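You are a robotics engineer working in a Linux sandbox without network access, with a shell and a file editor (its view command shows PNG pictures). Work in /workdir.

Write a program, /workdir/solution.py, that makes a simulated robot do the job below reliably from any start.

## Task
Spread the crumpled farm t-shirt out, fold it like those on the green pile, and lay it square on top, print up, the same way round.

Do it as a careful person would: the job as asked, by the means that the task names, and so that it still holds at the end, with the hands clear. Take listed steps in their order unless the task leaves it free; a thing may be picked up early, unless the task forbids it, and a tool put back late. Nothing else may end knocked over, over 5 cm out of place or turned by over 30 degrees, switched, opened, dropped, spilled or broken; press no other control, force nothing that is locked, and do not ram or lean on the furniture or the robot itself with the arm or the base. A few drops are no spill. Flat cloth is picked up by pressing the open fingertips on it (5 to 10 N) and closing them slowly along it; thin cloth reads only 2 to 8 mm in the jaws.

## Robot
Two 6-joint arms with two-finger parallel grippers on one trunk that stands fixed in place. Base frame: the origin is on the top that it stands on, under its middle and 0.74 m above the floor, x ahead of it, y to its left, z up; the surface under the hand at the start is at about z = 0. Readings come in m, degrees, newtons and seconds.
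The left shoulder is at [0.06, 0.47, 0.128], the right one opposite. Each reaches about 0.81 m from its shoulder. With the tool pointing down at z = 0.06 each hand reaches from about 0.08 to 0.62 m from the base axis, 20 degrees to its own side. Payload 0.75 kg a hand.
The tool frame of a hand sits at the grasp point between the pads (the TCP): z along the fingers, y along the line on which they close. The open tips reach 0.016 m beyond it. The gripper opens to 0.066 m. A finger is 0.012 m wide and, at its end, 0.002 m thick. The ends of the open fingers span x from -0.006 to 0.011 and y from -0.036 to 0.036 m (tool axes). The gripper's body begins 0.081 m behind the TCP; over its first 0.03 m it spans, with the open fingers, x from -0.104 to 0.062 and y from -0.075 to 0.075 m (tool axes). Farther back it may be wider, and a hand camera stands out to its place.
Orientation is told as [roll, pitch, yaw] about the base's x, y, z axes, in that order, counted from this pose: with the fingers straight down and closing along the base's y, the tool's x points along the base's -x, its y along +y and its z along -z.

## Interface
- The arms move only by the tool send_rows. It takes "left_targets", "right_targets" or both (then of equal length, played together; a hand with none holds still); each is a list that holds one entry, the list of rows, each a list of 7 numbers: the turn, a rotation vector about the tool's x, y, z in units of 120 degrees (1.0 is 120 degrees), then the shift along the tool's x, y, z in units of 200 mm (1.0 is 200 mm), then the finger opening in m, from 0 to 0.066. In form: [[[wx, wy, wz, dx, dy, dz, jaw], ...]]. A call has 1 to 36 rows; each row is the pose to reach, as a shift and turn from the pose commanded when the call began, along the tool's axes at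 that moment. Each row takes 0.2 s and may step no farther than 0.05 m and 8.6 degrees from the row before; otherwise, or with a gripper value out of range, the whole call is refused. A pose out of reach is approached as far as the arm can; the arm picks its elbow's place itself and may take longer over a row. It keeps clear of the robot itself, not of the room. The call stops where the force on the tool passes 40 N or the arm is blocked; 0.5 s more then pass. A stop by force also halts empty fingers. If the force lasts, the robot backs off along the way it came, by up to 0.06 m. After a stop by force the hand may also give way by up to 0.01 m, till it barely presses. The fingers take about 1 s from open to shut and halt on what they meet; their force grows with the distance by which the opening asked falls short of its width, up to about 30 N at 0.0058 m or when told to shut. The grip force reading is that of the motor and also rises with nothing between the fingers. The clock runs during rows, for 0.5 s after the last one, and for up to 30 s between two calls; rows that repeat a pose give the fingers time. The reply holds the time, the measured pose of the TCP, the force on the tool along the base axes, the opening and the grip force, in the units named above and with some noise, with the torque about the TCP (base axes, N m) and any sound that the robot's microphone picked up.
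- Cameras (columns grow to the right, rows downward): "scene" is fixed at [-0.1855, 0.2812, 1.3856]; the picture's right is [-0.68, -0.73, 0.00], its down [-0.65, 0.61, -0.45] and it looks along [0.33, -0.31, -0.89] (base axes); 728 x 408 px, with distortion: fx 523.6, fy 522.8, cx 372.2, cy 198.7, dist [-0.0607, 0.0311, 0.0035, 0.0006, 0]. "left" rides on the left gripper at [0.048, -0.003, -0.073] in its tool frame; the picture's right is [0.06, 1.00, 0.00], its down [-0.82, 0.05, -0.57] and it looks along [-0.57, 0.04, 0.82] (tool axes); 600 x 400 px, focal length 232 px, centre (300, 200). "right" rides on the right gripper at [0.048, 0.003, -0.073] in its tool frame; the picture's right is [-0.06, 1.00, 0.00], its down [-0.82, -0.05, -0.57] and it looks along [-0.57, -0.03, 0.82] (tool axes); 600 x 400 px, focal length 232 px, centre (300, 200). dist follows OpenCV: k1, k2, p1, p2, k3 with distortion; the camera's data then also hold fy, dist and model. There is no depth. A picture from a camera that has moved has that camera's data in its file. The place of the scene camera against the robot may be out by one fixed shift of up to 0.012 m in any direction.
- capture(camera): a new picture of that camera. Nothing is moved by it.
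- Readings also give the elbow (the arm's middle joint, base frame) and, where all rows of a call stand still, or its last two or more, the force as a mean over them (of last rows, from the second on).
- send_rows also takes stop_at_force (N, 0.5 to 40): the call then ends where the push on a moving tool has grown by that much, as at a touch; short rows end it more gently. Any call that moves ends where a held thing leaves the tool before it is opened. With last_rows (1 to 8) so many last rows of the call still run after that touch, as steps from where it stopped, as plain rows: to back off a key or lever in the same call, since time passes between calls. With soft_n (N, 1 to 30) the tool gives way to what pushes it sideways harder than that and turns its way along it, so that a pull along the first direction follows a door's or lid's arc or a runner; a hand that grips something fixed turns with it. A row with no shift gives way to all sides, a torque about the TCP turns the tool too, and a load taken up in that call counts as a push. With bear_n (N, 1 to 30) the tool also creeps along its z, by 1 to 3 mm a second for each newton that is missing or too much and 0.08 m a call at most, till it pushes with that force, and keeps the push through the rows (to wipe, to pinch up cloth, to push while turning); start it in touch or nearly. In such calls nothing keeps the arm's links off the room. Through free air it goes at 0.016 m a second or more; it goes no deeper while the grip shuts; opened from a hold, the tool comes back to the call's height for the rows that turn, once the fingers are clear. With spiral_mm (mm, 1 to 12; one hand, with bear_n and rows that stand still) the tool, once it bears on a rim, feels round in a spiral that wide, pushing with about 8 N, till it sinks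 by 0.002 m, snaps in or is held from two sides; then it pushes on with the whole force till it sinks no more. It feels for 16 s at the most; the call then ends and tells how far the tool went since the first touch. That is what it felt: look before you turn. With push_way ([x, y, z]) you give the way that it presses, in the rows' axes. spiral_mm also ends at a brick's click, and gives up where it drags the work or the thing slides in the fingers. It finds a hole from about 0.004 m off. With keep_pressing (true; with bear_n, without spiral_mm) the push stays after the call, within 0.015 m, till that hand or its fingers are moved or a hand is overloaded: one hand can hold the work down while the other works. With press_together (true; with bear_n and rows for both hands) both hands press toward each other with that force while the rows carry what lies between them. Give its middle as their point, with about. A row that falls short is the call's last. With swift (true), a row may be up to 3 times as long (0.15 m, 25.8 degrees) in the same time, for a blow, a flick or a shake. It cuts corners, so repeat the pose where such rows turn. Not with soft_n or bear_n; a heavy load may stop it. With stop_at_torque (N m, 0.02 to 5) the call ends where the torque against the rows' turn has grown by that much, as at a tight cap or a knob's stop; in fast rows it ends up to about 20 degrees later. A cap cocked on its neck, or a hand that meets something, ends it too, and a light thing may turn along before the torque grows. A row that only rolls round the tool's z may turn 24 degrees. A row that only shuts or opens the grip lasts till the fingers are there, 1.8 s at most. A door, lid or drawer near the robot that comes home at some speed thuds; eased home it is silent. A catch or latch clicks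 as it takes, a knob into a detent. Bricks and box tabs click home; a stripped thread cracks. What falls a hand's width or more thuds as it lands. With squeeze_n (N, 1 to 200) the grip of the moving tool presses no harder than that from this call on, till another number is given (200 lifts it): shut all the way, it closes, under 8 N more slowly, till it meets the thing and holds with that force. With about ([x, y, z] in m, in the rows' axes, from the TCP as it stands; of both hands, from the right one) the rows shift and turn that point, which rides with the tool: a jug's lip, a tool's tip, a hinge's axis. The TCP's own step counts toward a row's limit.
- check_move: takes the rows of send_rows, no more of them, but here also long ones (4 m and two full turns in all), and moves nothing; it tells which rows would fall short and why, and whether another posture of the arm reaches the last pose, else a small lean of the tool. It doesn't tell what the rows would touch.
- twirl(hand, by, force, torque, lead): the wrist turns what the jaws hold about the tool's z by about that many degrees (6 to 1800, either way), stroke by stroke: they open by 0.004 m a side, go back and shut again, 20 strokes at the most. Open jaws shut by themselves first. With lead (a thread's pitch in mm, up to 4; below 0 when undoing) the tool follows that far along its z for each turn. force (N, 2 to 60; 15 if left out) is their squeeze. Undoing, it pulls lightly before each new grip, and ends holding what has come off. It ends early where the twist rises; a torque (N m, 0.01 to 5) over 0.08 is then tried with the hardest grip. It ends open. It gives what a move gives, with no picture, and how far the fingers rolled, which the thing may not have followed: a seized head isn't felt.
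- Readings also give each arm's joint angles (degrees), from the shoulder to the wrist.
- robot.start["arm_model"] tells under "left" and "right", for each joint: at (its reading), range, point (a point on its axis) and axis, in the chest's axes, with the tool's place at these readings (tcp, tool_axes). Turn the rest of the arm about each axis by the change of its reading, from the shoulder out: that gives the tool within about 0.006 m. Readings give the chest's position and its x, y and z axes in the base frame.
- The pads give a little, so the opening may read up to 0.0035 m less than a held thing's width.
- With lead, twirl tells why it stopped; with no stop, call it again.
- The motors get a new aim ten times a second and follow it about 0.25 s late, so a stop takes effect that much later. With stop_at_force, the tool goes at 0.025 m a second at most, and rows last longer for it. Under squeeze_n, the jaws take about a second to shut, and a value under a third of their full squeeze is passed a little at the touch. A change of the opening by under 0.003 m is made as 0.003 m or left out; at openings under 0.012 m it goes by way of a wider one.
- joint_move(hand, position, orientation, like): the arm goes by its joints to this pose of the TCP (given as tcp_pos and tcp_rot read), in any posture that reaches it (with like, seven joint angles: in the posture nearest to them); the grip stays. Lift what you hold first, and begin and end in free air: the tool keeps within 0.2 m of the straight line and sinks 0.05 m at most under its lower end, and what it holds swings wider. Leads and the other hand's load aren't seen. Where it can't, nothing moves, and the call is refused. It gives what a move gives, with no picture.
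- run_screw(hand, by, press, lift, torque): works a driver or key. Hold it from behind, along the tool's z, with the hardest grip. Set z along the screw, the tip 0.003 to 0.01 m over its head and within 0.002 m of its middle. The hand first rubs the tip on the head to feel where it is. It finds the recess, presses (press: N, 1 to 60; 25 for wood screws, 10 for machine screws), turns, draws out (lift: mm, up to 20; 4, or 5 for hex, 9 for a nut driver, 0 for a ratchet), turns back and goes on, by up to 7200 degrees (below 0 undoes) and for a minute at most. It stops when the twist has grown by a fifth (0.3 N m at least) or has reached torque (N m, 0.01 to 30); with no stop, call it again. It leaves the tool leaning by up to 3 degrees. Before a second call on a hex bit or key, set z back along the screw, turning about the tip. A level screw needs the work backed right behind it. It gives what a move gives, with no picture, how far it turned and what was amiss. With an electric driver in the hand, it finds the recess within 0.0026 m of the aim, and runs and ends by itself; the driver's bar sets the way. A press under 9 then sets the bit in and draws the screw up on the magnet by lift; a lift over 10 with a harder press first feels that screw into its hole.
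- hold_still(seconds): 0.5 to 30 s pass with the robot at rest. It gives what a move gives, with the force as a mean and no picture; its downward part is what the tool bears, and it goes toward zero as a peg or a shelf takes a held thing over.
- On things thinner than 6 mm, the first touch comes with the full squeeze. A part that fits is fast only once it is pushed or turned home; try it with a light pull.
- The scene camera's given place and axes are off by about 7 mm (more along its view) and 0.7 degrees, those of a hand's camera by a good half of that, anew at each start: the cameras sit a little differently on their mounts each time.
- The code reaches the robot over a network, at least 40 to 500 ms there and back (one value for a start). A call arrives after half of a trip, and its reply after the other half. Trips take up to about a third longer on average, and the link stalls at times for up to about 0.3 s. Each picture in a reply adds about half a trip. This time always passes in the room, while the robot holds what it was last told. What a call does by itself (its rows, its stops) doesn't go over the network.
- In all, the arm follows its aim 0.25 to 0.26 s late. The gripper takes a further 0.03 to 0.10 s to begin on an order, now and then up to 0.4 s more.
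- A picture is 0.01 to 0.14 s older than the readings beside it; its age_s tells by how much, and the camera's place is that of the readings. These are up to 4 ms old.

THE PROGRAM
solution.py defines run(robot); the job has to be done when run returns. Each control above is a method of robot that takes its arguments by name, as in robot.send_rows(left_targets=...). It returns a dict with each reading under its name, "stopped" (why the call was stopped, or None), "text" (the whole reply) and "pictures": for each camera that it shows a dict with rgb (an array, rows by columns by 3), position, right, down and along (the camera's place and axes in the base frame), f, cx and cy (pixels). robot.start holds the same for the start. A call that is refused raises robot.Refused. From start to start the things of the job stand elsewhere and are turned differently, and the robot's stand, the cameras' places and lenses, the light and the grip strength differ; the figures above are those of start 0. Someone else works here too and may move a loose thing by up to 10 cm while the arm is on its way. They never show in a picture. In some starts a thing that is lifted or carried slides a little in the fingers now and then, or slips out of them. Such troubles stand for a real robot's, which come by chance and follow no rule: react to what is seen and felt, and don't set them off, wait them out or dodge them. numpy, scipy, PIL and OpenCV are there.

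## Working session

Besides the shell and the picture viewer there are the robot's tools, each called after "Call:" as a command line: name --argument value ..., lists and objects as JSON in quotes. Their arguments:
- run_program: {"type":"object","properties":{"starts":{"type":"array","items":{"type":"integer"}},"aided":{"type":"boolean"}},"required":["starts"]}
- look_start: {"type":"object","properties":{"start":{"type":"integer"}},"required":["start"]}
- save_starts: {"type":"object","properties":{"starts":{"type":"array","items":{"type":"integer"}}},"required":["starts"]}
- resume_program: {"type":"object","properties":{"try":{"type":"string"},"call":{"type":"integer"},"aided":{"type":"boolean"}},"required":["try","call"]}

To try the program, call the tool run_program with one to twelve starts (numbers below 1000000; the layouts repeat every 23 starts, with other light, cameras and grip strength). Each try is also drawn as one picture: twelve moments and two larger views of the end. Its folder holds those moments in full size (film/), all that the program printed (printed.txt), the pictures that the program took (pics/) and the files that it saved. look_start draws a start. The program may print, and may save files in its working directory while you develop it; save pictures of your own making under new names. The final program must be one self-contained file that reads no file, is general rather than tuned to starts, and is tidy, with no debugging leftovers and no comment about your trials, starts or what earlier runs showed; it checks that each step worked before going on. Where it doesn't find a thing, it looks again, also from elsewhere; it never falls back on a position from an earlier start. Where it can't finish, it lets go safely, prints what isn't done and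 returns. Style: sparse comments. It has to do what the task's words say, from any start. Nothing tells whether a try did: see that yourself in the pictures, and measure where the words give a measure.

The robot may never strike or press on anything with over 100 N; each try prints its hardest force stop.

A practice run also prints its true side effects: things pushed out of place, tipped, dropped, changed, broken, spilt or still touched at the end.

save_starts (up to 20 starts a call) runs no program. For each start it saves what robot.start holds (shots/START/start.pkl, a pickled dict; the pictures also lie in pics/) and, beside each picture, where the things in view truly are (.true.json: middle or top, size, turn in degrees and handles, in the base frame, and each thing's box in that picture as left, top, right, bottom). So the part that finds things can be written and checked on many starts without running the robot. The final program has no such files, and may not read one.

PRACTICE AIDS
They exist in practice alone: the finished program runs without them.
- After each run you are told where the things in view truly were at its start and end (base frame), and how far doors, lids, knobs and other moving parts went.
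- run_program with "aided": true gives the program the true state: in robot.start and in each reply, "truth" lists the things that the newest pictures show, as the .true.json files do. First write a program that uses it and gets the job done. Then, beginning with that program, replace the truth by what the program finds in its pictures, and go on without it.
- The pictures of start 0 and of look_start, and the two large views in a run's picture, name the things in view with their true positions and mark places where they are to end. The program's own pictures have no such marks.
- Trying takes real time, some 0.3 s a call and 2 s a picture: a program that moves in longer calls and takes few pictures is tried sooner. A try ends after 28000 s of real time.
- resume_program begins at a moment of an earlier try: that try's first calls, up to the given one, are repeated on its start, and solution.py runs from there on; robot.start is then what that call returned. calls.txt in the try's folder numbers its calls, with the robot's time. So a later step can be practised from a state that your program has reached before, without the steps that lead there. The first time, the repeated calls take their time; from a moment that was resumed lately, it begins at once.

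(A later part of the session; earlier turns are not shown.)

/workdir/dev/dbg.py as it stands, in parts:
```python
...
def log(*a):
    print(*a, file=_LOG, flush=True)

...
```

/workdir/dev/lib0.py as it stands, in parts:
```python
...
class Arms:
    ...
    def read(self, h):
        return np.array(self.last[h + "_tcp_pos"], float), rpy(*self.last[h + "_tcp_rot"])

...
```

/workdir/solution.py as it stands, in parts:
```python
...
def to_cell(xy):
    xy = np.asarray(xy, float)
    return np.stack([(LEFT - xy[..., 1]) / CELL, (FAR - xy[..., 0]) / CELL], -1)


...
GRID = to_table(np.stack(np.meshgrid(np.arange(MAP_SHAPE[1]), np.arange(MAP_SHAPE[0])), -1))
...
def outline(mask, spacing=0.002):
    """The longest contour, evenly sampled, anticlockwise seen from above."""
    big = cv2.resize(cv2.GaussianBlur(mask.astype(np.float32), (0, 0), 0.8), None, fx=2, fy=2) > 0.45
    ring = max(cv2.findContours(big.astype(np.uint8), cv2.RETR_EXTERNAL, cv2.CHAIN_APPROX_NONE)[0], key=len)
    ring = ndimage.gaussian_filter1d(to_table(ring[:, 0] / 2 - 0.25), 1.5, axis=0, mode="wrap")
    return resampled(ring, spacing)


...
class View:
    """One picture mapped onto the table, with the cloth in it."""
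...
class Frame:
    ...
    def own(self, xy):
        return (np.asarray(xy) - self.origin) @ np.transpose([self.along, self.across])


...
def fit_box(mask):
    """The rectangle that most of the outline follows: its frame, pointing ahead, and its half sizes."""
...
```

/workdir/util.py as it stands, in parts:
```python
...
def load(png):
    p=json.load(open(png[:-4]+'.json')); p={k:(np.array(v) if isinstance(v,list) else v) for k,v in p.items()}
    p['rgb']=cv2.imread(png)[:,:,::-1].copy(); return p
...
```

```bash
cd /workdir && grep -B7 -A2 "trouble stopped" runs/012_start3/log.txt | head -12 | cut -c1-420; echo; grep -B9 -A2 "trouble stopped" runs/012_start10/log.txt | cut -c1-420; echo; grep -B9 "trouble" runs/012_start1/log.txt | cut -c1-400; for s in 9 10 13; do echo; grep -B8 -m1 "not in the fingers" runs/012_start$s/log.txt | cut -c1-300; done
```

```text
#15 send_rows t=36.6 wall=323 stop=None ['bear_n', 'push_way', 'squeeze_n'] | r p=[0.347, -0.0413, 0.0196] r=[-0.4, -0.7, 44.8] F=[-2.4, -1.9, 7.2] w=0.0066 g=4.5 
   grip left [0.239, 0.379, 0.018, -71.21, 0.0, 0.0, 0.0] 0.062
#16 send_rows t=39.9 wall=402 stop=None [] | l p=[0.2578, 0.3826, 0.0653] r=[0.8, -0.6, -70.7] F=[1.1, 0.3, 2.1] w=0.0434 g=0.1 
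#17 pic left t=None ([[0.26, 0.393, 0.004], [0.302, 0.237, 0.03], [0.363, -0.024, 0.024], [0.433, 0.312, 0.008]], [0.367, 0.085, 0.027], 0.39, 0.051)
   sight left [0.016 0.004] [ 0.002 -0.006] 0.98 519.0
#18 send_rows t=41.2 wall=432 stop=None [] | l p=[0.2567, 0.376, 0.0244] r=[0.7, -0.5, -71.1] F=[0.8, 0.0, 0.6] w=0.0434 g=0.1 
#19 send_rows t=43.2 wall=484 stop=stopped in row 5 (left hand): the force on the tool passed its limit at 48 N (the readings are from after the stop); the commanded pose is now the measured one ['bear_n', 'push_way', 'squeeze_n'] | l p=[0.2412, 0.3712, 0.0162] r=[-1.6, 0.6, -71.9] F=[-4.4, 0.6, 12.9] w=0.0024 g=26.4 ['stops so far: 1, the hardest at 48 N', 'stopped in row 5 (left hand): the force on the tool passed 
trouble stopped in row 5 (left hand): the force on the tool passed its limit at 48 N (the readings are from after the stop); the commanded pose is now the measured one
#20 send_rows t=44.9 wall=495 stop=None [] | l p=[0.238, 0.372, 0.0702] r=[-2.5, 1.1, -71.8] F=[-1.2, -0.3, -2.6] w=0.0406 g=0.1 | r p=[0.3483, -0.0454, 0.0666] r=[-0.6, 0.7, 44.3] F=[-0.3, -0.4, -2.1] w=0.0395 g=0.0 ['stops so far: 1, the hardest at 48 N']
#21 send_rows t=48.1 wall=499 stop=None [] | l p=[0.2664, 0.5475, 0.1961] r=[-0.7, 0.9, 19.8] F=[-2.4, -0.8, -2.3] w=0.0406 g=0.0 | r p=[0.3095, -0.4504, 0.1961] r=[1.2, -0.5, 5.2] F=[2.6, 0.8, 0.4] w=0.0395 g=0.0 ['stops so far: 1, the hardest at 48 N']
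--
PILE [ 0.121 -0.232] 0.7 [0.21  0.172]

#89 send_rows t=192.2 wall=990 stop=None [] | l p=[0.1788, 0.1846, 0.0578] r=[18.8, 38.9, -71.1] F=[0.1, 1.3, -1.7] w=0.0264 g=0.0 
#90 send_rows t=195.9 wall=993 stop=None [] | l p=[0.2616, 0.5347, 0.1946] r=[-0.4, -1.4, 19.5] F=[-2.2, -0.8, -1.9] w=0.0264 g=0.1 
#91 pic scene t=None ([[0.529, 0.301, 0.014], [0.498, 0.142, 0.004], [0.21, 0.304, 0.023], [0.192, 0.203, 0.015]], [0.098, 0.235, 0.002], 0.52, 0.033)
   side -1 hem [-0.01 -0.12]
   grip left [0.529, 0.309, 0.018, 61.508, 7.2, 39.347, 0.0] 0.019
#92 send_rows t=198.9 wall=998 stop=None [] | l p=[0.5384, 0.3001, 0.0666] r=[-1.6, -41.7, 62.5] F=[-5.1, 2.6, 0.7] w=0.0323 g=0.0 
#93 pic left t=None ([[0.529, 0.301, 0.014], [0.498, 0.142, 0.004], [0.21, 0.304, 0.023], [0.192, 0.203, 0.015]], [0.098, 0.235, 0.002], 0.52, 0.033)
   sight left [0.012 0.004] [0.014 0.026] 0.86 709.0
#94 send_rows t=200.3 wall=1001 stop=stopped in row 2 (left hand): the force on the tool passed its limit at 40 N (the readings are from after the stop); the commanded pose is now the measured one [] | l p=[0.5503, 0.3262, 0.0402] r=[1.9, -41.5, 61.0] F=[-2.2, 1.0, -0.8] w=0.0323 g=0.2 ['stops so far: 1, the hardest at 40 N', 'stopped in row 2 (left hand): the force on the tool passed its limit at 40 N (the readings 
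trouble stopped in row 2 (left hand): the force on the tool passed its limit at 40 N (the readings are from after the stop); the commanded pose is now the measured one
#95 send_rows t=201.7 wall=1002 stop=None [] | l p=[0.5392, 0.3133, 0.0843] r=[1.0, -41.7, 61.1] F=[0.1, 0.5, -2.5] w=0.0405 g=0.1 | r p=[0.3053, -0.4498, 0.251] r=[0.1, 0.8, 4.8] F=[-0.7, -0.5, -2.7] w=0.0398 g=0.1 ['stops so far: 1, the hardest at 40 N']
#96 send_rows t=204.9 wall=1005 stop=None [] | l p=[0.2692, 0.5518, 0.1922] r=[-1.1, 0.4, 20.4] F=[-0.1, -0.2, -2.5] w=0.0405 g=0.0 | r p=[0.308, -0.4492, 0.1987] r=[0.1, -0.4, 4.8] F=[0.6, 0.7, 2.0] w=0.0398 g=0.0 ['stops so far: 1, the hardest at 40 N']

#180 send_rows t=394.4 wall=1934 stop=None ['bear_n', 'push_way', 'squeeze_n'] | r p=[0.1877, 0.1327, 0.0205] r=[-3.7, 25.2, -177.7] F=[-1.3, -11.6, 8.1] w=0.0037 g=26.8 
#181 send_rows t=395.4 wall=1939 stop=None [] | r p=[0.1887, 0.1301, 0.0198] r=[-18.3, 28.3, 179.1] F=[1.7, 5.4, 6.9] w=0.0037 g=26.3 
   grip left [0.189, 0.219, 0.018, -176.707, -10.777, -38.728, 0.0] 0.017
#182 send_rows t=401.2 wall=1978 stop=None [] | l p=[0.1888, 0.2146, 0.0672] r=[5.5, -39.0, -179.3] F=[0.6, 0.1, 1.5] w=0.0352 g=0.0 
#183 pic left t=None ([[0.511, 0.214, 0.002], [0.457, 0.081, 0.028], [0.3, 0.189, 0.009], [0.262, 0.067, 0.015]], [0.158, 0.159, 0.003], 0.35, 0.054)
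   sight left [-0.012 -0.004] [0.002 0.002] 0.94 751.0
#184 send_rows t=402.3 wall=1985 stop=None [] | l p=[0.189, 0.2173, 0.0279] r=[5.5, -39.0, -179.0] F=[-0.7, -1.0, 0.9] w=0.0352 g=0.0 
#185 send_rows t=405.9 wall=2005 stop=None ['bear_n', 'push_way', 'squeeze_n'] | l p=[0.1894, 0.2023, 0.0272] r=[4.5, -40.0, -178.2] F=[-1.8, 3.8, 7.0] w=0.003 g=33.0 
#186 send_rows t=407.6 wall=2015 stop=None [] | l p=[0.1937, 0.1966, 0.0369] r=[35.8, -47.6, 166.7] F=[0.1, -0.7, 1.2] w=0.0026 g=32.8 | r p=[0.1897, 0.1215, 0.0269] r=[-5.1, 25.3, -177.6] F=[-1.3, -9.4, 0.6] w=0.0037 g=25.5 
trouble the left hand fell short

#45 send_rows t=98.8 wall=554 stop=None [] | r p=[0.1909, -0.027, 0.0203] r=[0.1, 0.8, 178.8] F=[0.0, -0.7, 8.3] w=0.0364 g=0.1 
#46 send_rows t=102.1 wall=572 stop=None ['bear_n', 'push_way', 'squeeze_n'] | r p=[0.192, -0.0136, 0.02] r=[0.3, 0.8, 178.6] F=[-0.2, -5.6, 7.3] w=0.0023 g=8.2 
   grip left [0.189, 0.294, 0.018, -181.13, 0.0, 0.0, 0.0] 0.048
#47 send_rows t=107.9 wall=606 stop=None [] | l p=[0.1938, 0.2994, 0.0621] r=[-0.1, 1.0, 179.2] F=[0.8, -0.6, 1.5] w=0.0369 g=0.1 
#48 pic left t=None ([[0.188, 0.303, 0.002], [0.179, -0.007, 0.001], [0.445, -0.111, 0.009], [0.463, 0.364, 0.014]], [0.373, 0.123, 0.006], 0.7, 0.025)
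   sight left [0.002 0.004] [-0.004 -0.002] 0.99 591.0
#49 send_rows t=109.3 wall=615 stop=None [] | l p=[0.1878, 0.2956, 0.023] r=[0.1, 0.9, 178.9] F=[0.4, -0.2, 1.6] w=0.0369 g=0.1 
#50 send_rows t=112.5 wall=636 stop=None ['bear_n', 'push_way', 'squeeze_n'] | l p=[0.1871, 0.2822, 0.0196] r=[-0.4, 0.6, 179.1] F=[-0.6, 5.0, 5.2] w=0.0 g=0.8 
trouble the cloth is not in the fingers

state 0.62 180 0.96 [ True  True  True  True] 0
err [0.008 0.007 0.02  0.016] True
   grip right [0.203, -0.016, 0.018, 180.134, 0.0, 0.0, 0.0] 0.059
#45 send_rows t=91.4 wall=540 stop=None [] | r p=[0.2099, -0.0278, 0.0493] r=[0.6, 0.5, 179.7] F=[-0.7, 0.9, 1.6] w=0.0374 g=0.1 
#46 pic right t=None ([[0.192, 0.298, 0.009], [0.189, -0.015, 0.002], [0.446, -0.127, 0.006], [0.472, 0.358, 0.025]], [0.386, 0.121, 0.006], 0.69, 0.029)
   sight right [ 0.002 -0.012] [-0.006  0.02 ] 1.0 477.0
#47 send_rows t=92.5 wall=545 stop=None [] | r p=[0.1984, -0.0086, 0.0183] r=[0.4, 0.6, -179.8] F=[-1.1, -5.7, 9.6] w=0.0367 g=0.1 
#48 send_rows t=95.7 wall=563 stop=None ['bear_n', 'push_way', 'squeeze_n'] | r p=[0.1993, 0.0082, 0.0178] r=[0.5, 0.6, -179.8] F=[-1.2, -6.1, 6.9] w=0.0 g=11.7 
trouble the cloth is not in the fingers

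#46 send_rows t=97.4 wall=569 stop=None [] | r p=[0.202, -0.0062, 0.0216] r=[-0.1, 0.9, -174.9] F=[0.8, 0.1, 13.4] w=0.0363 g=0.0 
#47 send_rows t=100.7 wall=589 stop=None ['bear_n', 'push_way', 'squeeze_n'] | r p=[0.2024, 0.0067, 0.0228] r=[0.6, 0.7, -175.1] F=[-0.7, -5.4, 7.7] w=0.003 g=11.7 
   grip left [0.193, 0.323, 0.018, -174.745, 0.0, 0.0, 0.0] 0.055
#48 send_rows t=106.4 wall=619 stop=None [] | l p=[0.1841, 0.2998, 0.0617] r=[0.4, 0.6, -174.1] F=[0.2, -0.4, 1.8] w=0.0374 g=0.1 
#49 pic left t=None ([[0.167, 0.31, 0.002], [0.22, 0.04, 0.002], [0.479, -0.075, 0.008], [0.444, 0.343, 0.015]], [0.392, 0.092, 0.006], 0.67, 0.033)
   sight left [-0.01  -0.028] [-0.004  0.016] 0.98 965.0
#50 send_rows t=107.8 wall=629 stop=None [] | l p=[0.1779, 0.3087, 0.0221] r=[0.4, 0.7, -174.5] F=[-0.3, -0.7, 1.1] w=0.0374 g=0.0 
#51 send_rows t=111.0 wall=649 stop=None ['bear_n', 'push_way', 'squeeze_n'] | l p=[0.1803, 0.293, 0.0172] r=[0.1, 0.9, -174.7] F=[-0.1, 2.3, 7.7] w=0.0 g=1.7 
trouble the cloth is not in the fingers
```

```bash
cd /workdir && python3 - <<'E'
import re,glob,numpy as np
# grip force after each pinch and in the next move
G=[]
for f in sorted(glob.glob('runs/012_start*/log.txt')):
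    L=open(f).read().split('\n')
    for i,l in enumerate(L):
        if 'bear_n' in l:
            m=re.search(r'\| (.) p=\[(.*?)\] r=\[(.*?)\] F=\[(.*?)\] w=(\S+) g=(\S+)',l)
            h=m.group(1); nxt=[x for x in L[i+1:i+12] if f'| {h} p=' in x][:2]
            n=[re.search(r'\| '+h+r' p=.*? w=(\S+) g=(\S+)',x).groups() for x in nxt]
            t=float(re.search(r't=(\S+)',l).group(1)); t0=float(re.search(r't=(\S+)',L[i-1]).group(1))
            G.append((float(m.group(5)),float(m.group(6)),float(n[0][0]),float(n[0][1]),t-t0))
G=np.array(G); print(len(G)); 
print('g after pinch hist',np.histogram(G[:,1],[0,3,6,10,15,20,30])[0]); print('g next',np.histogram(G[:,3],[0,3,6,10,15,20,30])[0])
for lo,hi in((0,.0005),(.0005,.002),(.002,.003),(.003,.004),(.004,.005),(.005,.007),(.007,.02)):
    k=(G[:,0]>=lo)&(G[:,0]<hi); print(lo,hi,k.sum(),np.sort(G[k,1]).round(0).astype(int).tolist())
print(np.percentile(G[:,4],[10,50,90]))
E
```

```text
203
g after pinch hist [ 6 16 24  7  2 62]
g next [12 11 20  4  2 69]
0 0.0005 4 [1, 2, 12, 26]
0.0005 0.002 11 [7, 7, 30, 30, 32, 33, 33, 33, 33, 33, 33]
0.002 0.003 55 [5, 7, 7, 7, 8, 8, 8, 8, 9, 10, 11, 19, 25, 25, 25, 26, 26, 26, 26, 26, 27, 27, 27, 29, 29, 30, 31, 32, 32, 32, 32, 33, 33, 33, 33, 33, 33, 33, 33, 33, 33, 33, 33, 33, 33, 33, 33, 33, 33, 33, 33, 34, 34, 34, 34]
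0.003 0.004 88 [2, 6, 7, 7, 8, 8, 9, 9, 10, 10, 10, 11, 12, 22, 24, 24, 25, 26, 26, 26, 26, 26, 26, 26, 26, 26, 26, 26, 26, 26, 26, 27, 27, 27, 27, 27, 27, 27, 27, 28, 28, 28, 28, 29, 29, 30, 30, 30, 30, 30, 31, 31, 31, 31, 31, 32, 32, 32, 32, 32, 32, 32, 32, 32, 32, 32, 32, 33, 33, 33, 33, 33, 33, 33, 33, 33, 33, 33, 33, 33, 33, 33, 33, 33, 33, 34, 34, 34]
0.004 0.005 28 [3, 3, 3, 4, 4, 4, 4, 5, 5, 5, 7, 8, 22, 25, 25, 26, 26, 26, 27, 28, 30, 32, 32, 32, 32, 33, 33, 33]
0.005 0.007 11 [3, 4, 4, 4, 5, 6, 9, 25, 26, 27, 31]
0.007 0.02 5 [0, 1, 12, 13, 19]
[2.5 3.2 6.4]
```

```bash
cd /workdir && python3 - <<'E'
import re,glob,numpy as np
def P(l,h):
    m=re.search(r'\| '+h+r' p=\[(.*?)\] r=\[(.*?)\] F=\[(.*?)\] w=(\S+) g=(\S+)',l)
    return [np.array(eval('['+m.group(i)+']')) for i in (1,2,3)]+[float(m.group(4)),float(m.group(5))]
for f in sorted(glob.glob('runs/012_start*/log.txt'))[:12]:
    L=open(f).read().split('\n')
    for i,l in enumerate(L):
        if 'STRETCH' in l:
            j=i-1; out=[]
            while '| l' in L[j] and '| r' in L[j]:
                a,b=P(L[j],'l'),P(L[j],'r'); out.append(f"{a[0][1]-b[0][1]:.3f}:{(b[2][1]-a[2][1])/2:.1f}"); j-=1
            print(f[9:16],l.strip(),out[::-1])
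        if "'swift'" in l or (i>2 and 'z' and '| l' in l and '| r' in l and P(l,'l')[0][2]>0.44):
            a,b=P(l,'l'),P(l,'r'); print('      hem',a[0],b[0],round(a[0][1]-b[0][1],3),round((b[2][1]-a[2][1])/2,1),a[3:],b[3:])
E
```

```text
start0/ STRETCH d=0.456 ['0.386:-1.1', '0.400:4.8', '0.421:4.2', '0.440:4.7', '0.459:5.5']
start0/ STRETCH d=0.470 ['0.436:-1.1', '0.450:2.5', '0.470:3.1']
      hem [0.24   0.2763 0.4708] [ 0.2389 -0.0221  0.4658] 0.298 -2.8 [0.0025, 6.6] [0.0024, 8.1]
start1/ STRETCH d=0.455 ['0.439:1.4', '0.455:6.2']
start1/ STRETCH d=0.493 ['0.441:-0.2', '0.458:3.9', '0.478:5.6']
start1/ STRETCH d=0.470 ['0.418:-2.3', '0.428:3.8', '0.449:4.2']
      hem [0.2399 0.2891 0.4721] [0.2353 0.0227 0.4594] 0.266 2.1 [0.0022, 33.3] [0.0022, 25.7]
      hem [0.291  0.2926 0.4869] [0.29   0.0217 0.473 ] 0.271 0.8 [0.0022, 32.8] [0.0022, 25.3]
start1/ STRETCH d=0.508 ['0.444:-0.2', '0.459:3.8', '0.476:4.7', '0.491:6.7']
start1/ STRETCH d=0.430 ['0.412:-0.9', '0.424:7.5']
      hem [0.2347 0.2897 0.4707] [0.2329 0.0214 0.4588] 0.268 2.4 [0.0019, 33.4] [0.0022, 33.0]
      hem [0.2875 0.2908 0.4861] [0.2879 0.0185 0.4688] 0.272 -0.9 [0.0022, 32.9] [0.0019, 33.1]
start10 STRETCH d=0.502 ['0.412:1.3', '0.427:4.3', '0.447:4.0', '0.466:3.9', '0.484:5.1', '0.503:6.6']
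start10 STRETCH d=0.450 ['0.435:-0.8', '0.448:5.1', '0.465:7.8']
      hem [0.2462 0.3051 0.4695] [0.232  0.0255 0.4566] 0.28 1.8 [0.0024, 33.6] [0.002, 32.6]
      hem [0.0624 0.3078 0.4725] [0.0469 0.0221 0.4601] 0.286 3.3 [0.0024, 33.3] [0.002, 32.7]
      hem [0.5158 0.3066 0.0322] [0.4985 0.0145 0.0249] 0.292 -1.3 [0.0022, 33.6] [0.002, 33.0]
start13 STRETCH d=0.471 ['0.404:0.4', '0.420:3.9', '0.440:3.2', '0.459:4.5', '0.477:6.0']
start13 STRETCH d=0.470 ['0.416:-2.5', '0.430:3.7', '0.449:5.1']
      hem [0.2229 0.2868 0.4725] [ 0.2317 -0.0087  0.4596] 0.296 2.6 [0.0019, 6.7] [0.003, 7.7]
start15 STRETCH d=0.453 ['0.394:2.1', '0.408:4.1', '0.429:4.2', '0.448:5.0', '0.465:5.8']
start15 STRETCH d=0.470 ['0.427:1.3', '0.440:3.9', '0.460:5.1']
      hem [0.2411 0.3078 0.4685] [0.2349 0.0275 0.4556] 0.28 3.1 [0.0022, 33.2] [0.0022, 33.2]
      hem [0.2983 0.3077 0.485 ] [0.2902 0.0237 0.4679] 0.284 0.4 [0.0022, 33.4] [0.0022, 32.7]
start17 STRETCH d=0.507 ['0.461:0.1', '0.476:4.5', '0.495:4.5', '0.512:6.1']
start17 STRETCH d=0.470 ['0.424:-2.8', '0.437:3.5', '0.457:4.2']
      hem [0.251  0.2843 0.4715] [0.2518 0.0124 0.4607] 0.272 2.5 [0.0029, 8.8] [0.0026, 8.0]
      hem [0.067  0.2832 0.4726] [0.0682 0.0096 0.4595] 0.274 0.2 [0.0029, 9.2] [0.0026, 7.5]
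      hem [0.5198 0.2816 0.0293] [0.5181 0.0022 0.0216] 0.279 -2.8 [0.0029, 8.1] [0.0026, 8.3]
start2/ STRETCH d=0.450 ['0.409:2.4', '0.425:3.5', '0.441:3.5', '0.459:5.3']
start2/ STRETCH d=0.470 ['0.426:-2.8', '0.438:3.2', '0.456:5.2']
      hem [0.2564 0.296  0.471 ] [0.259  0.0191 0.4532] 0.277 0.5 [0.0026, 32.1] [0.0026, 32.1]
      hem [0.0725 0.298  0.4747] [0.0735 0.0176 0.4596] 0.28 3.2 [0.0026, 31.9] [0.0026, 32.2]
      hem [0.5187 0.2887 0.0248] [0.5214 0.0135 0.024 ] 0.275 -3.1 [0.0026, 32.1] [0.0026, 31.7]
start3/ STRETCH d=0.466 ['0.425:-0.3', '0.439:4.5', '0.457:4.2', '0.475:5.6']
start3/ STRETCH d=0.470 ['0.433:-0.1', '0.450:3.4', '0.471:3.6']
      hem [0.2576 0.3018 0.4682] [0.2553 0.0092 0.4587] 0.293 -1.4 [0.0024, 7.2] [0.0024, 6.6]
start3/ STRETCH d=0.495 ['0.492:0.3', '0.506:4.7', '0.523:5.6']
start3/ STRETCH d=0.470 ['0.452:0.0', '0.467:3.7', '0.487:4.3']
      hem [0.2647 0.3096 0.4712] [0.2502 0.0053 0.4523] 0.304 -0.8 [0.0024, 10.8] [0.0024, 10.0]
start4/ STRETCH d=0.505 ['0.446:-1.1', '0.462:3.5', '0.482:4.1', '0.500:5.2', '0.516:6.7']
start4/ STRETCH d=0.450 ['0.428:0.6', '0.443:5.0', '0.461:6.1']
      hem [0.2377 0.2825 0.471 ] [ 0.2367 -0.0023  0.4622] 0.285 2.9 [0.0027, 32.8] [0.0021, 32.9]
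      hem [0.2878 0.2829 0.4874] [ 0.29   -0.0022  0.4704] 0.285 -0.4 [0.0027, 32.7] [0.0021, 32.4]
start5/ STRETCH d=0.492 ['0.474:0.4', '0.490:4.5', '0.507:5.6']
start5/ STRETCH d=0.470 ['0.431:-2.5', '0.444:4.0', '0.464:4.7']
      hem [0.2311 0.2998 0.4714] [0.2415 0.0155 0.4597] 0.284 3.2 [0.0025, 7.4] [0.0023, 24.5]
      hem [0.0443 0.3003 0.4719] [0.0567 0.0137 0.4605] 0.287 3.2 [0.0025, 6.8] [0.0022, 24.8]
      hem [0.498  0.2948 0.0304] [0.5051 0.0058 0.0193] 0.289 -2.4 [0.0026, 7.1] [0.0022, 25.2]
start6/ STRETCH d=0.486 ['0.439:0.0', '0.456:3.9', '0.475:4.2', '0.494:5.8']
start6/ STRETCH d=0.470 ['0.441:-2.6', '0.452:3.7', '0.473:4.0']
      hem [0.2346 0.3027 0.4707] [ 2.405e-01 -1.000e-04  4.649e-01] 0.303 -3.2 [0.0019, 32.9] [0.0022, 32.9]
start9/ STRETCH d=0.509 ['0.465:-0.7', '0.477:4.5', '0.498:4.3', '0.516:5.3']
start9/ STRETCH d=0.450 ['0.441:-2.2', '0.453:4.2', '0.471:5.6']
      hem [0.2487 0.2965 0.4727] [0.2572 0.0087 0.4617] 0.288 2.2 [0.0026, 8.0] [0.0031, 25.8]
      hem [0.3005 0.2993 0.4863] [0.3118 0.0087 0.4698] 0.291 0.8 [0.0023, 6.7] [0.0031, 26.1]
```

```bash
cd /workdir && cat > /tmp/t6.py <<'E'
import sys,pickle,json,numpy as np,cv2
sys.path.insert(0,'/workdir'); import os; os.chdir('/tmp/t')
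import solution as S
ims=[]
for st in list(range(0,26,2)):
    s=pickle.load(open(f'/workdir/shots/{st}/start.pkl','rb')); p=s['pictures']['scene']
    out=f"{st} eye {np.round(p['position'],2)}"
    for z0,z1 in((0.004,0.04),(0.01,0.031),(0.02,0.031)):
        m=S.View(p,z0).cloth&S.View(p,z1).cloth&(S.GRID[...,1]<-0.08)&(S.GRID[...,0]<0.4)
        b,h=S.fit_box(m); uv=b.own(S.outline(m))
        out+=f" | {b.origin.round(3)} {b.angle:.1f} {(2*h).round(3)} L={np.ptp(uv[:,0]):.3f}"
    print(out)
    v=S.View(p,0.031); c,r=S.to_cell(b.origin).astype(int); ims.append(cv2.resize((v.rgb[r-75:r+75,c-65:c+65,::-1]*170).clip(0,255).astype(np.uint8),None,fx=2,fy=2,interpolation=cv2.INTER_CUBIC))
cv2.imwrite('/workdir/v/a.jpg',np.vstack([np.hstack(ims[:6]),np.hstack(ims[6:12])]))
E
python3 /tmp/t6.py; python3 - <<'E'
import json,re,numpy as np
for s in (0,1,2,3,4,5,6,9,13,15):
    L=open(f'/workdir/runs/012_start{s}/log.txt').read().split('\n')
    i=[k for k,l in enumerate(L) if l.startswith('STRIP')][-1]
    T=[eval(l.split('t=None ')[1]) for l in L[i-1:] if 'pic scene' in l][:3]
    hem=[np.mean(t[0][:2],axis=0)[:2] for t in T]
    print(s,L[i],'hem',np.round(hem,3).tolist(),'neck',[t[1] for t in T],'drag',round(hem[0][0]-hem[1][0],3))
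E
```

```text
0 eye [-0.19  0.28  1.39] | [ 0.145 -0.213] 0.9 [0.21 0.17] L=0.221 | [ 0.145 -0.214] 1.0 [0.213 0.176] L=0.223 | [ 0.145 -0.212] 0.9 [0.215 0.179] L=0.225
2 eye [-0.06 -0.04  1.03] | [ 0.187 -0.232] 1.0 [0.211 0.176] L=0.221 | [ 0.188 -0.232] 1.0 [0.215 0.179] L=0.226 | [ 0.187 -0.232] 0.7 [0.216 0.18 ] L=0.227
4 eye [ 0.13 -0.03  1.1 ] | [ 0.199 -0.222] 0.7 [0.212 0.176] L=0.223 | [ 0.199 -0.223] 0.8 [0.214 0.179] L=0.226 | [ 0.199 -0.222] 0.6 [0.214 0.18 ] L=0.227
6 eye [-0.1  -0.21  1.04] | [ 0.145 -0.234] 0.3 [0.212 0.177] L=0.223 | [ 0.147 -0.234] 0.2 [0.216 0.179] L=0.227 | [ 0.146 -0.234] 0.2 [0.217 0.179] L=0.229
8 eye [0.06 0.06 1.1 ] | [ 0.158 -0.238] -0.3 [0.214 0.175] L=0.225 | [ 0.159 -0.239] -0.3 [0.215 0.179] L=0.227 | [ 0.159 -0.238] -0.4 [0.215 0.181] L=0.227
10 eye [-0.06  0.09  1.12] | [ 0.145 -0.236] 0.9 [0.213 0.175] L=0.224 | [ 0.145 -0.237] 1.3 [0.216 0.18 ] L=0.227 | [ 0.145 -0.236] 1.3 [0.217 0.182] L=0.228
12 eye [-0.09 -0.02  1.11] | [ 0.149 -0.227] 0.2 [0.212 0.176] L=0.223 | [ 0.151 -0.228] 0.1 [0.215 0.179] L=0.225 | [ 0.15  -0.227] 0.1 [0.217 0.18 ] L=0.227
14 eye [-0.15 -0.14  1.04] | [ 0.145 -0.207] 0.8 [0.211 0.178] L=0.223 | [ 0.147 -0.207] 0.9 [0.216 0.179] L=0.227 | [ 0.146 -0.207] 1.0 [0.218 0.179] L=0.229
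16 eye [0.03 0.   1.09] | [ 0.138 -0.239] 1.0 [0.214 0.177] L=0.225 | [ 0.139 -0.24 ] 0.8 [0.216 0.18 ] L=0.227 | [ 0.139 -0.239] 0.7 [0.216 0.182] L=0.227
18 eye [0.08 0.08 1.13] | [ 0.215 -0.243] -0.2 [0.211 0.173] L=0.221 | [ 0.216 -0.244] 0.1 [0.214 0.178] L=0.223 | [ 0.215 -0.243] 0.1 [0.213 0.18 ] L=0.223
20 eye [0.05 0.09 1.1 ] | [ 0.187 -0.224] 0.5 [0.213 0.175] L=0.223 | [ 0.188 -0.225] 0.6 [0.215 0.179] L=0.225 | [ 0.188 -0.223] 0.6 [0.216 0.181] L=0.226
22 eye [0.04 0.1  1.1 ] | [ 0.208 -0.208] 0.5 [0.211 0.172] L=0.221 | [ 0.209 -0.209] 0.6 [0.213 0.177] L=0.223 | [ 0.209 -0.208] 0.6 [0.214 0.179] L=0.225
24 eye [-0.12  0.04  1.1 ] | [ 0.147 -0.212] 0.5 [0.211 0.175] L=0.221 | [ 0.148 -0.213] 0.6 [0.215 0.178] L=0.227 | [ 0.147 -0.212] 0.5 [0.216 0.18 ] L=0.227
0 STRIP [0.329 0.184] -3.2 [0.415 0.145] -0.22 hem [[0.522, 0.165], [0.37, 0.215], [0.37, 0.214]] neck [[0.125, 0.174, 0.003], [0.125, 0.181, 0.216], [0.396, 0.164, 0.008]] drag 0.152
1 STRIP [0.347 0.154] 4.3 [0.37  0.149] -0.19 hem [[0.484, 0.148], [0.342, 0.156], [0.344, 0.156]] neck [[0.156, 0.148, 0.002], [0.153, 0.136, 0.222], [0.368, 0.188, 0.006]] drag 0.141
2 STRIP [0.346 0.143] -0.7 [0.396 0.149] -0.208 hem [[0.564, 0.152], [0.399, 0.135], [0.398, 0.132]] neck [[0.159, 0.148, 0.002], [0.164, 0.146, 0.234], [0.351, 0.154, 0.021]] drag 0.164
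3 STRIP [0.335 0.153] -5.6 [0.376 0.148] -0.199 hem [[0.504, 0.116], [0.368, 0.174], [0.367, 0.183]] neck [[0.172, 0.163, 0.002], [0.175, 0.177, 0.21], [0.349, 0.163, 0.041]] drag 0.136
4 STRIP [0.324 0.203] -4.2 [0.417 0.157] -0.226 hem [[0.52, 0.165], [0.366, 0.2], [0.368, 0.198]] neck [[0.113, 0.224, 0.002], [0.101, 0.209, 0.23], [0.37, 0.197, 0.005]] drag 0.155
5 STRIP [0.344 0.14 ] -1.7 [0.423 0.16 ] -0.217 hem [[0.546, 0.128], [0.383, 0.147], [0.385, 0.146]] neck [[0.124, 0.136, 0.002], [0.124, 0.134, 0.219], [0.429, 0.133, 0.002]] drag 0.163
6 STRIP [0.338 0.159] -5.6 [0.417 0.144] -0.222 hem [[0.538, 0.13], [0.367, 0.167], [0.366, 0.165]] neck [[0.13, 0.19, 0.002], [0.124, 0.187, 0.215], [0.367, 0.162, 0.009]] drag 0.171
9 STRIP [0.32  0.139] -4.5 [0.401 0.16 ] -0.205 hem [[0.52, 0.122], [0.385, 0.163], [0.384, 0.158]] neck [[0.134, 0.151, 0.002], [0.145, 0.166, 0.197], [0.328, 0.136, 0.029]] drag 0.135
13 STRIP [0.327 0.107] -1.1 [0.398 0.137] -0.208 hem [[0.475, 0.1], [0.314, 0.106], [0.319, 0.1]] neck [[0.121, 0.086, 0.002], [0.114, 0.085, 0.22], [0.35, 0.078, 0.015]] drag 0.16
15 STRIP [0.361 0.148] -10.2 [0.4   0.165] -0.205 hem [[0.546, 0.14], [0.41, 0.154], [0.405, 0.153]] neck [[0.154, 0.182, 0.003], [0.16, 0.191, 0.21], [0.352, 0.142, 0.019]] drag 0.136
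```

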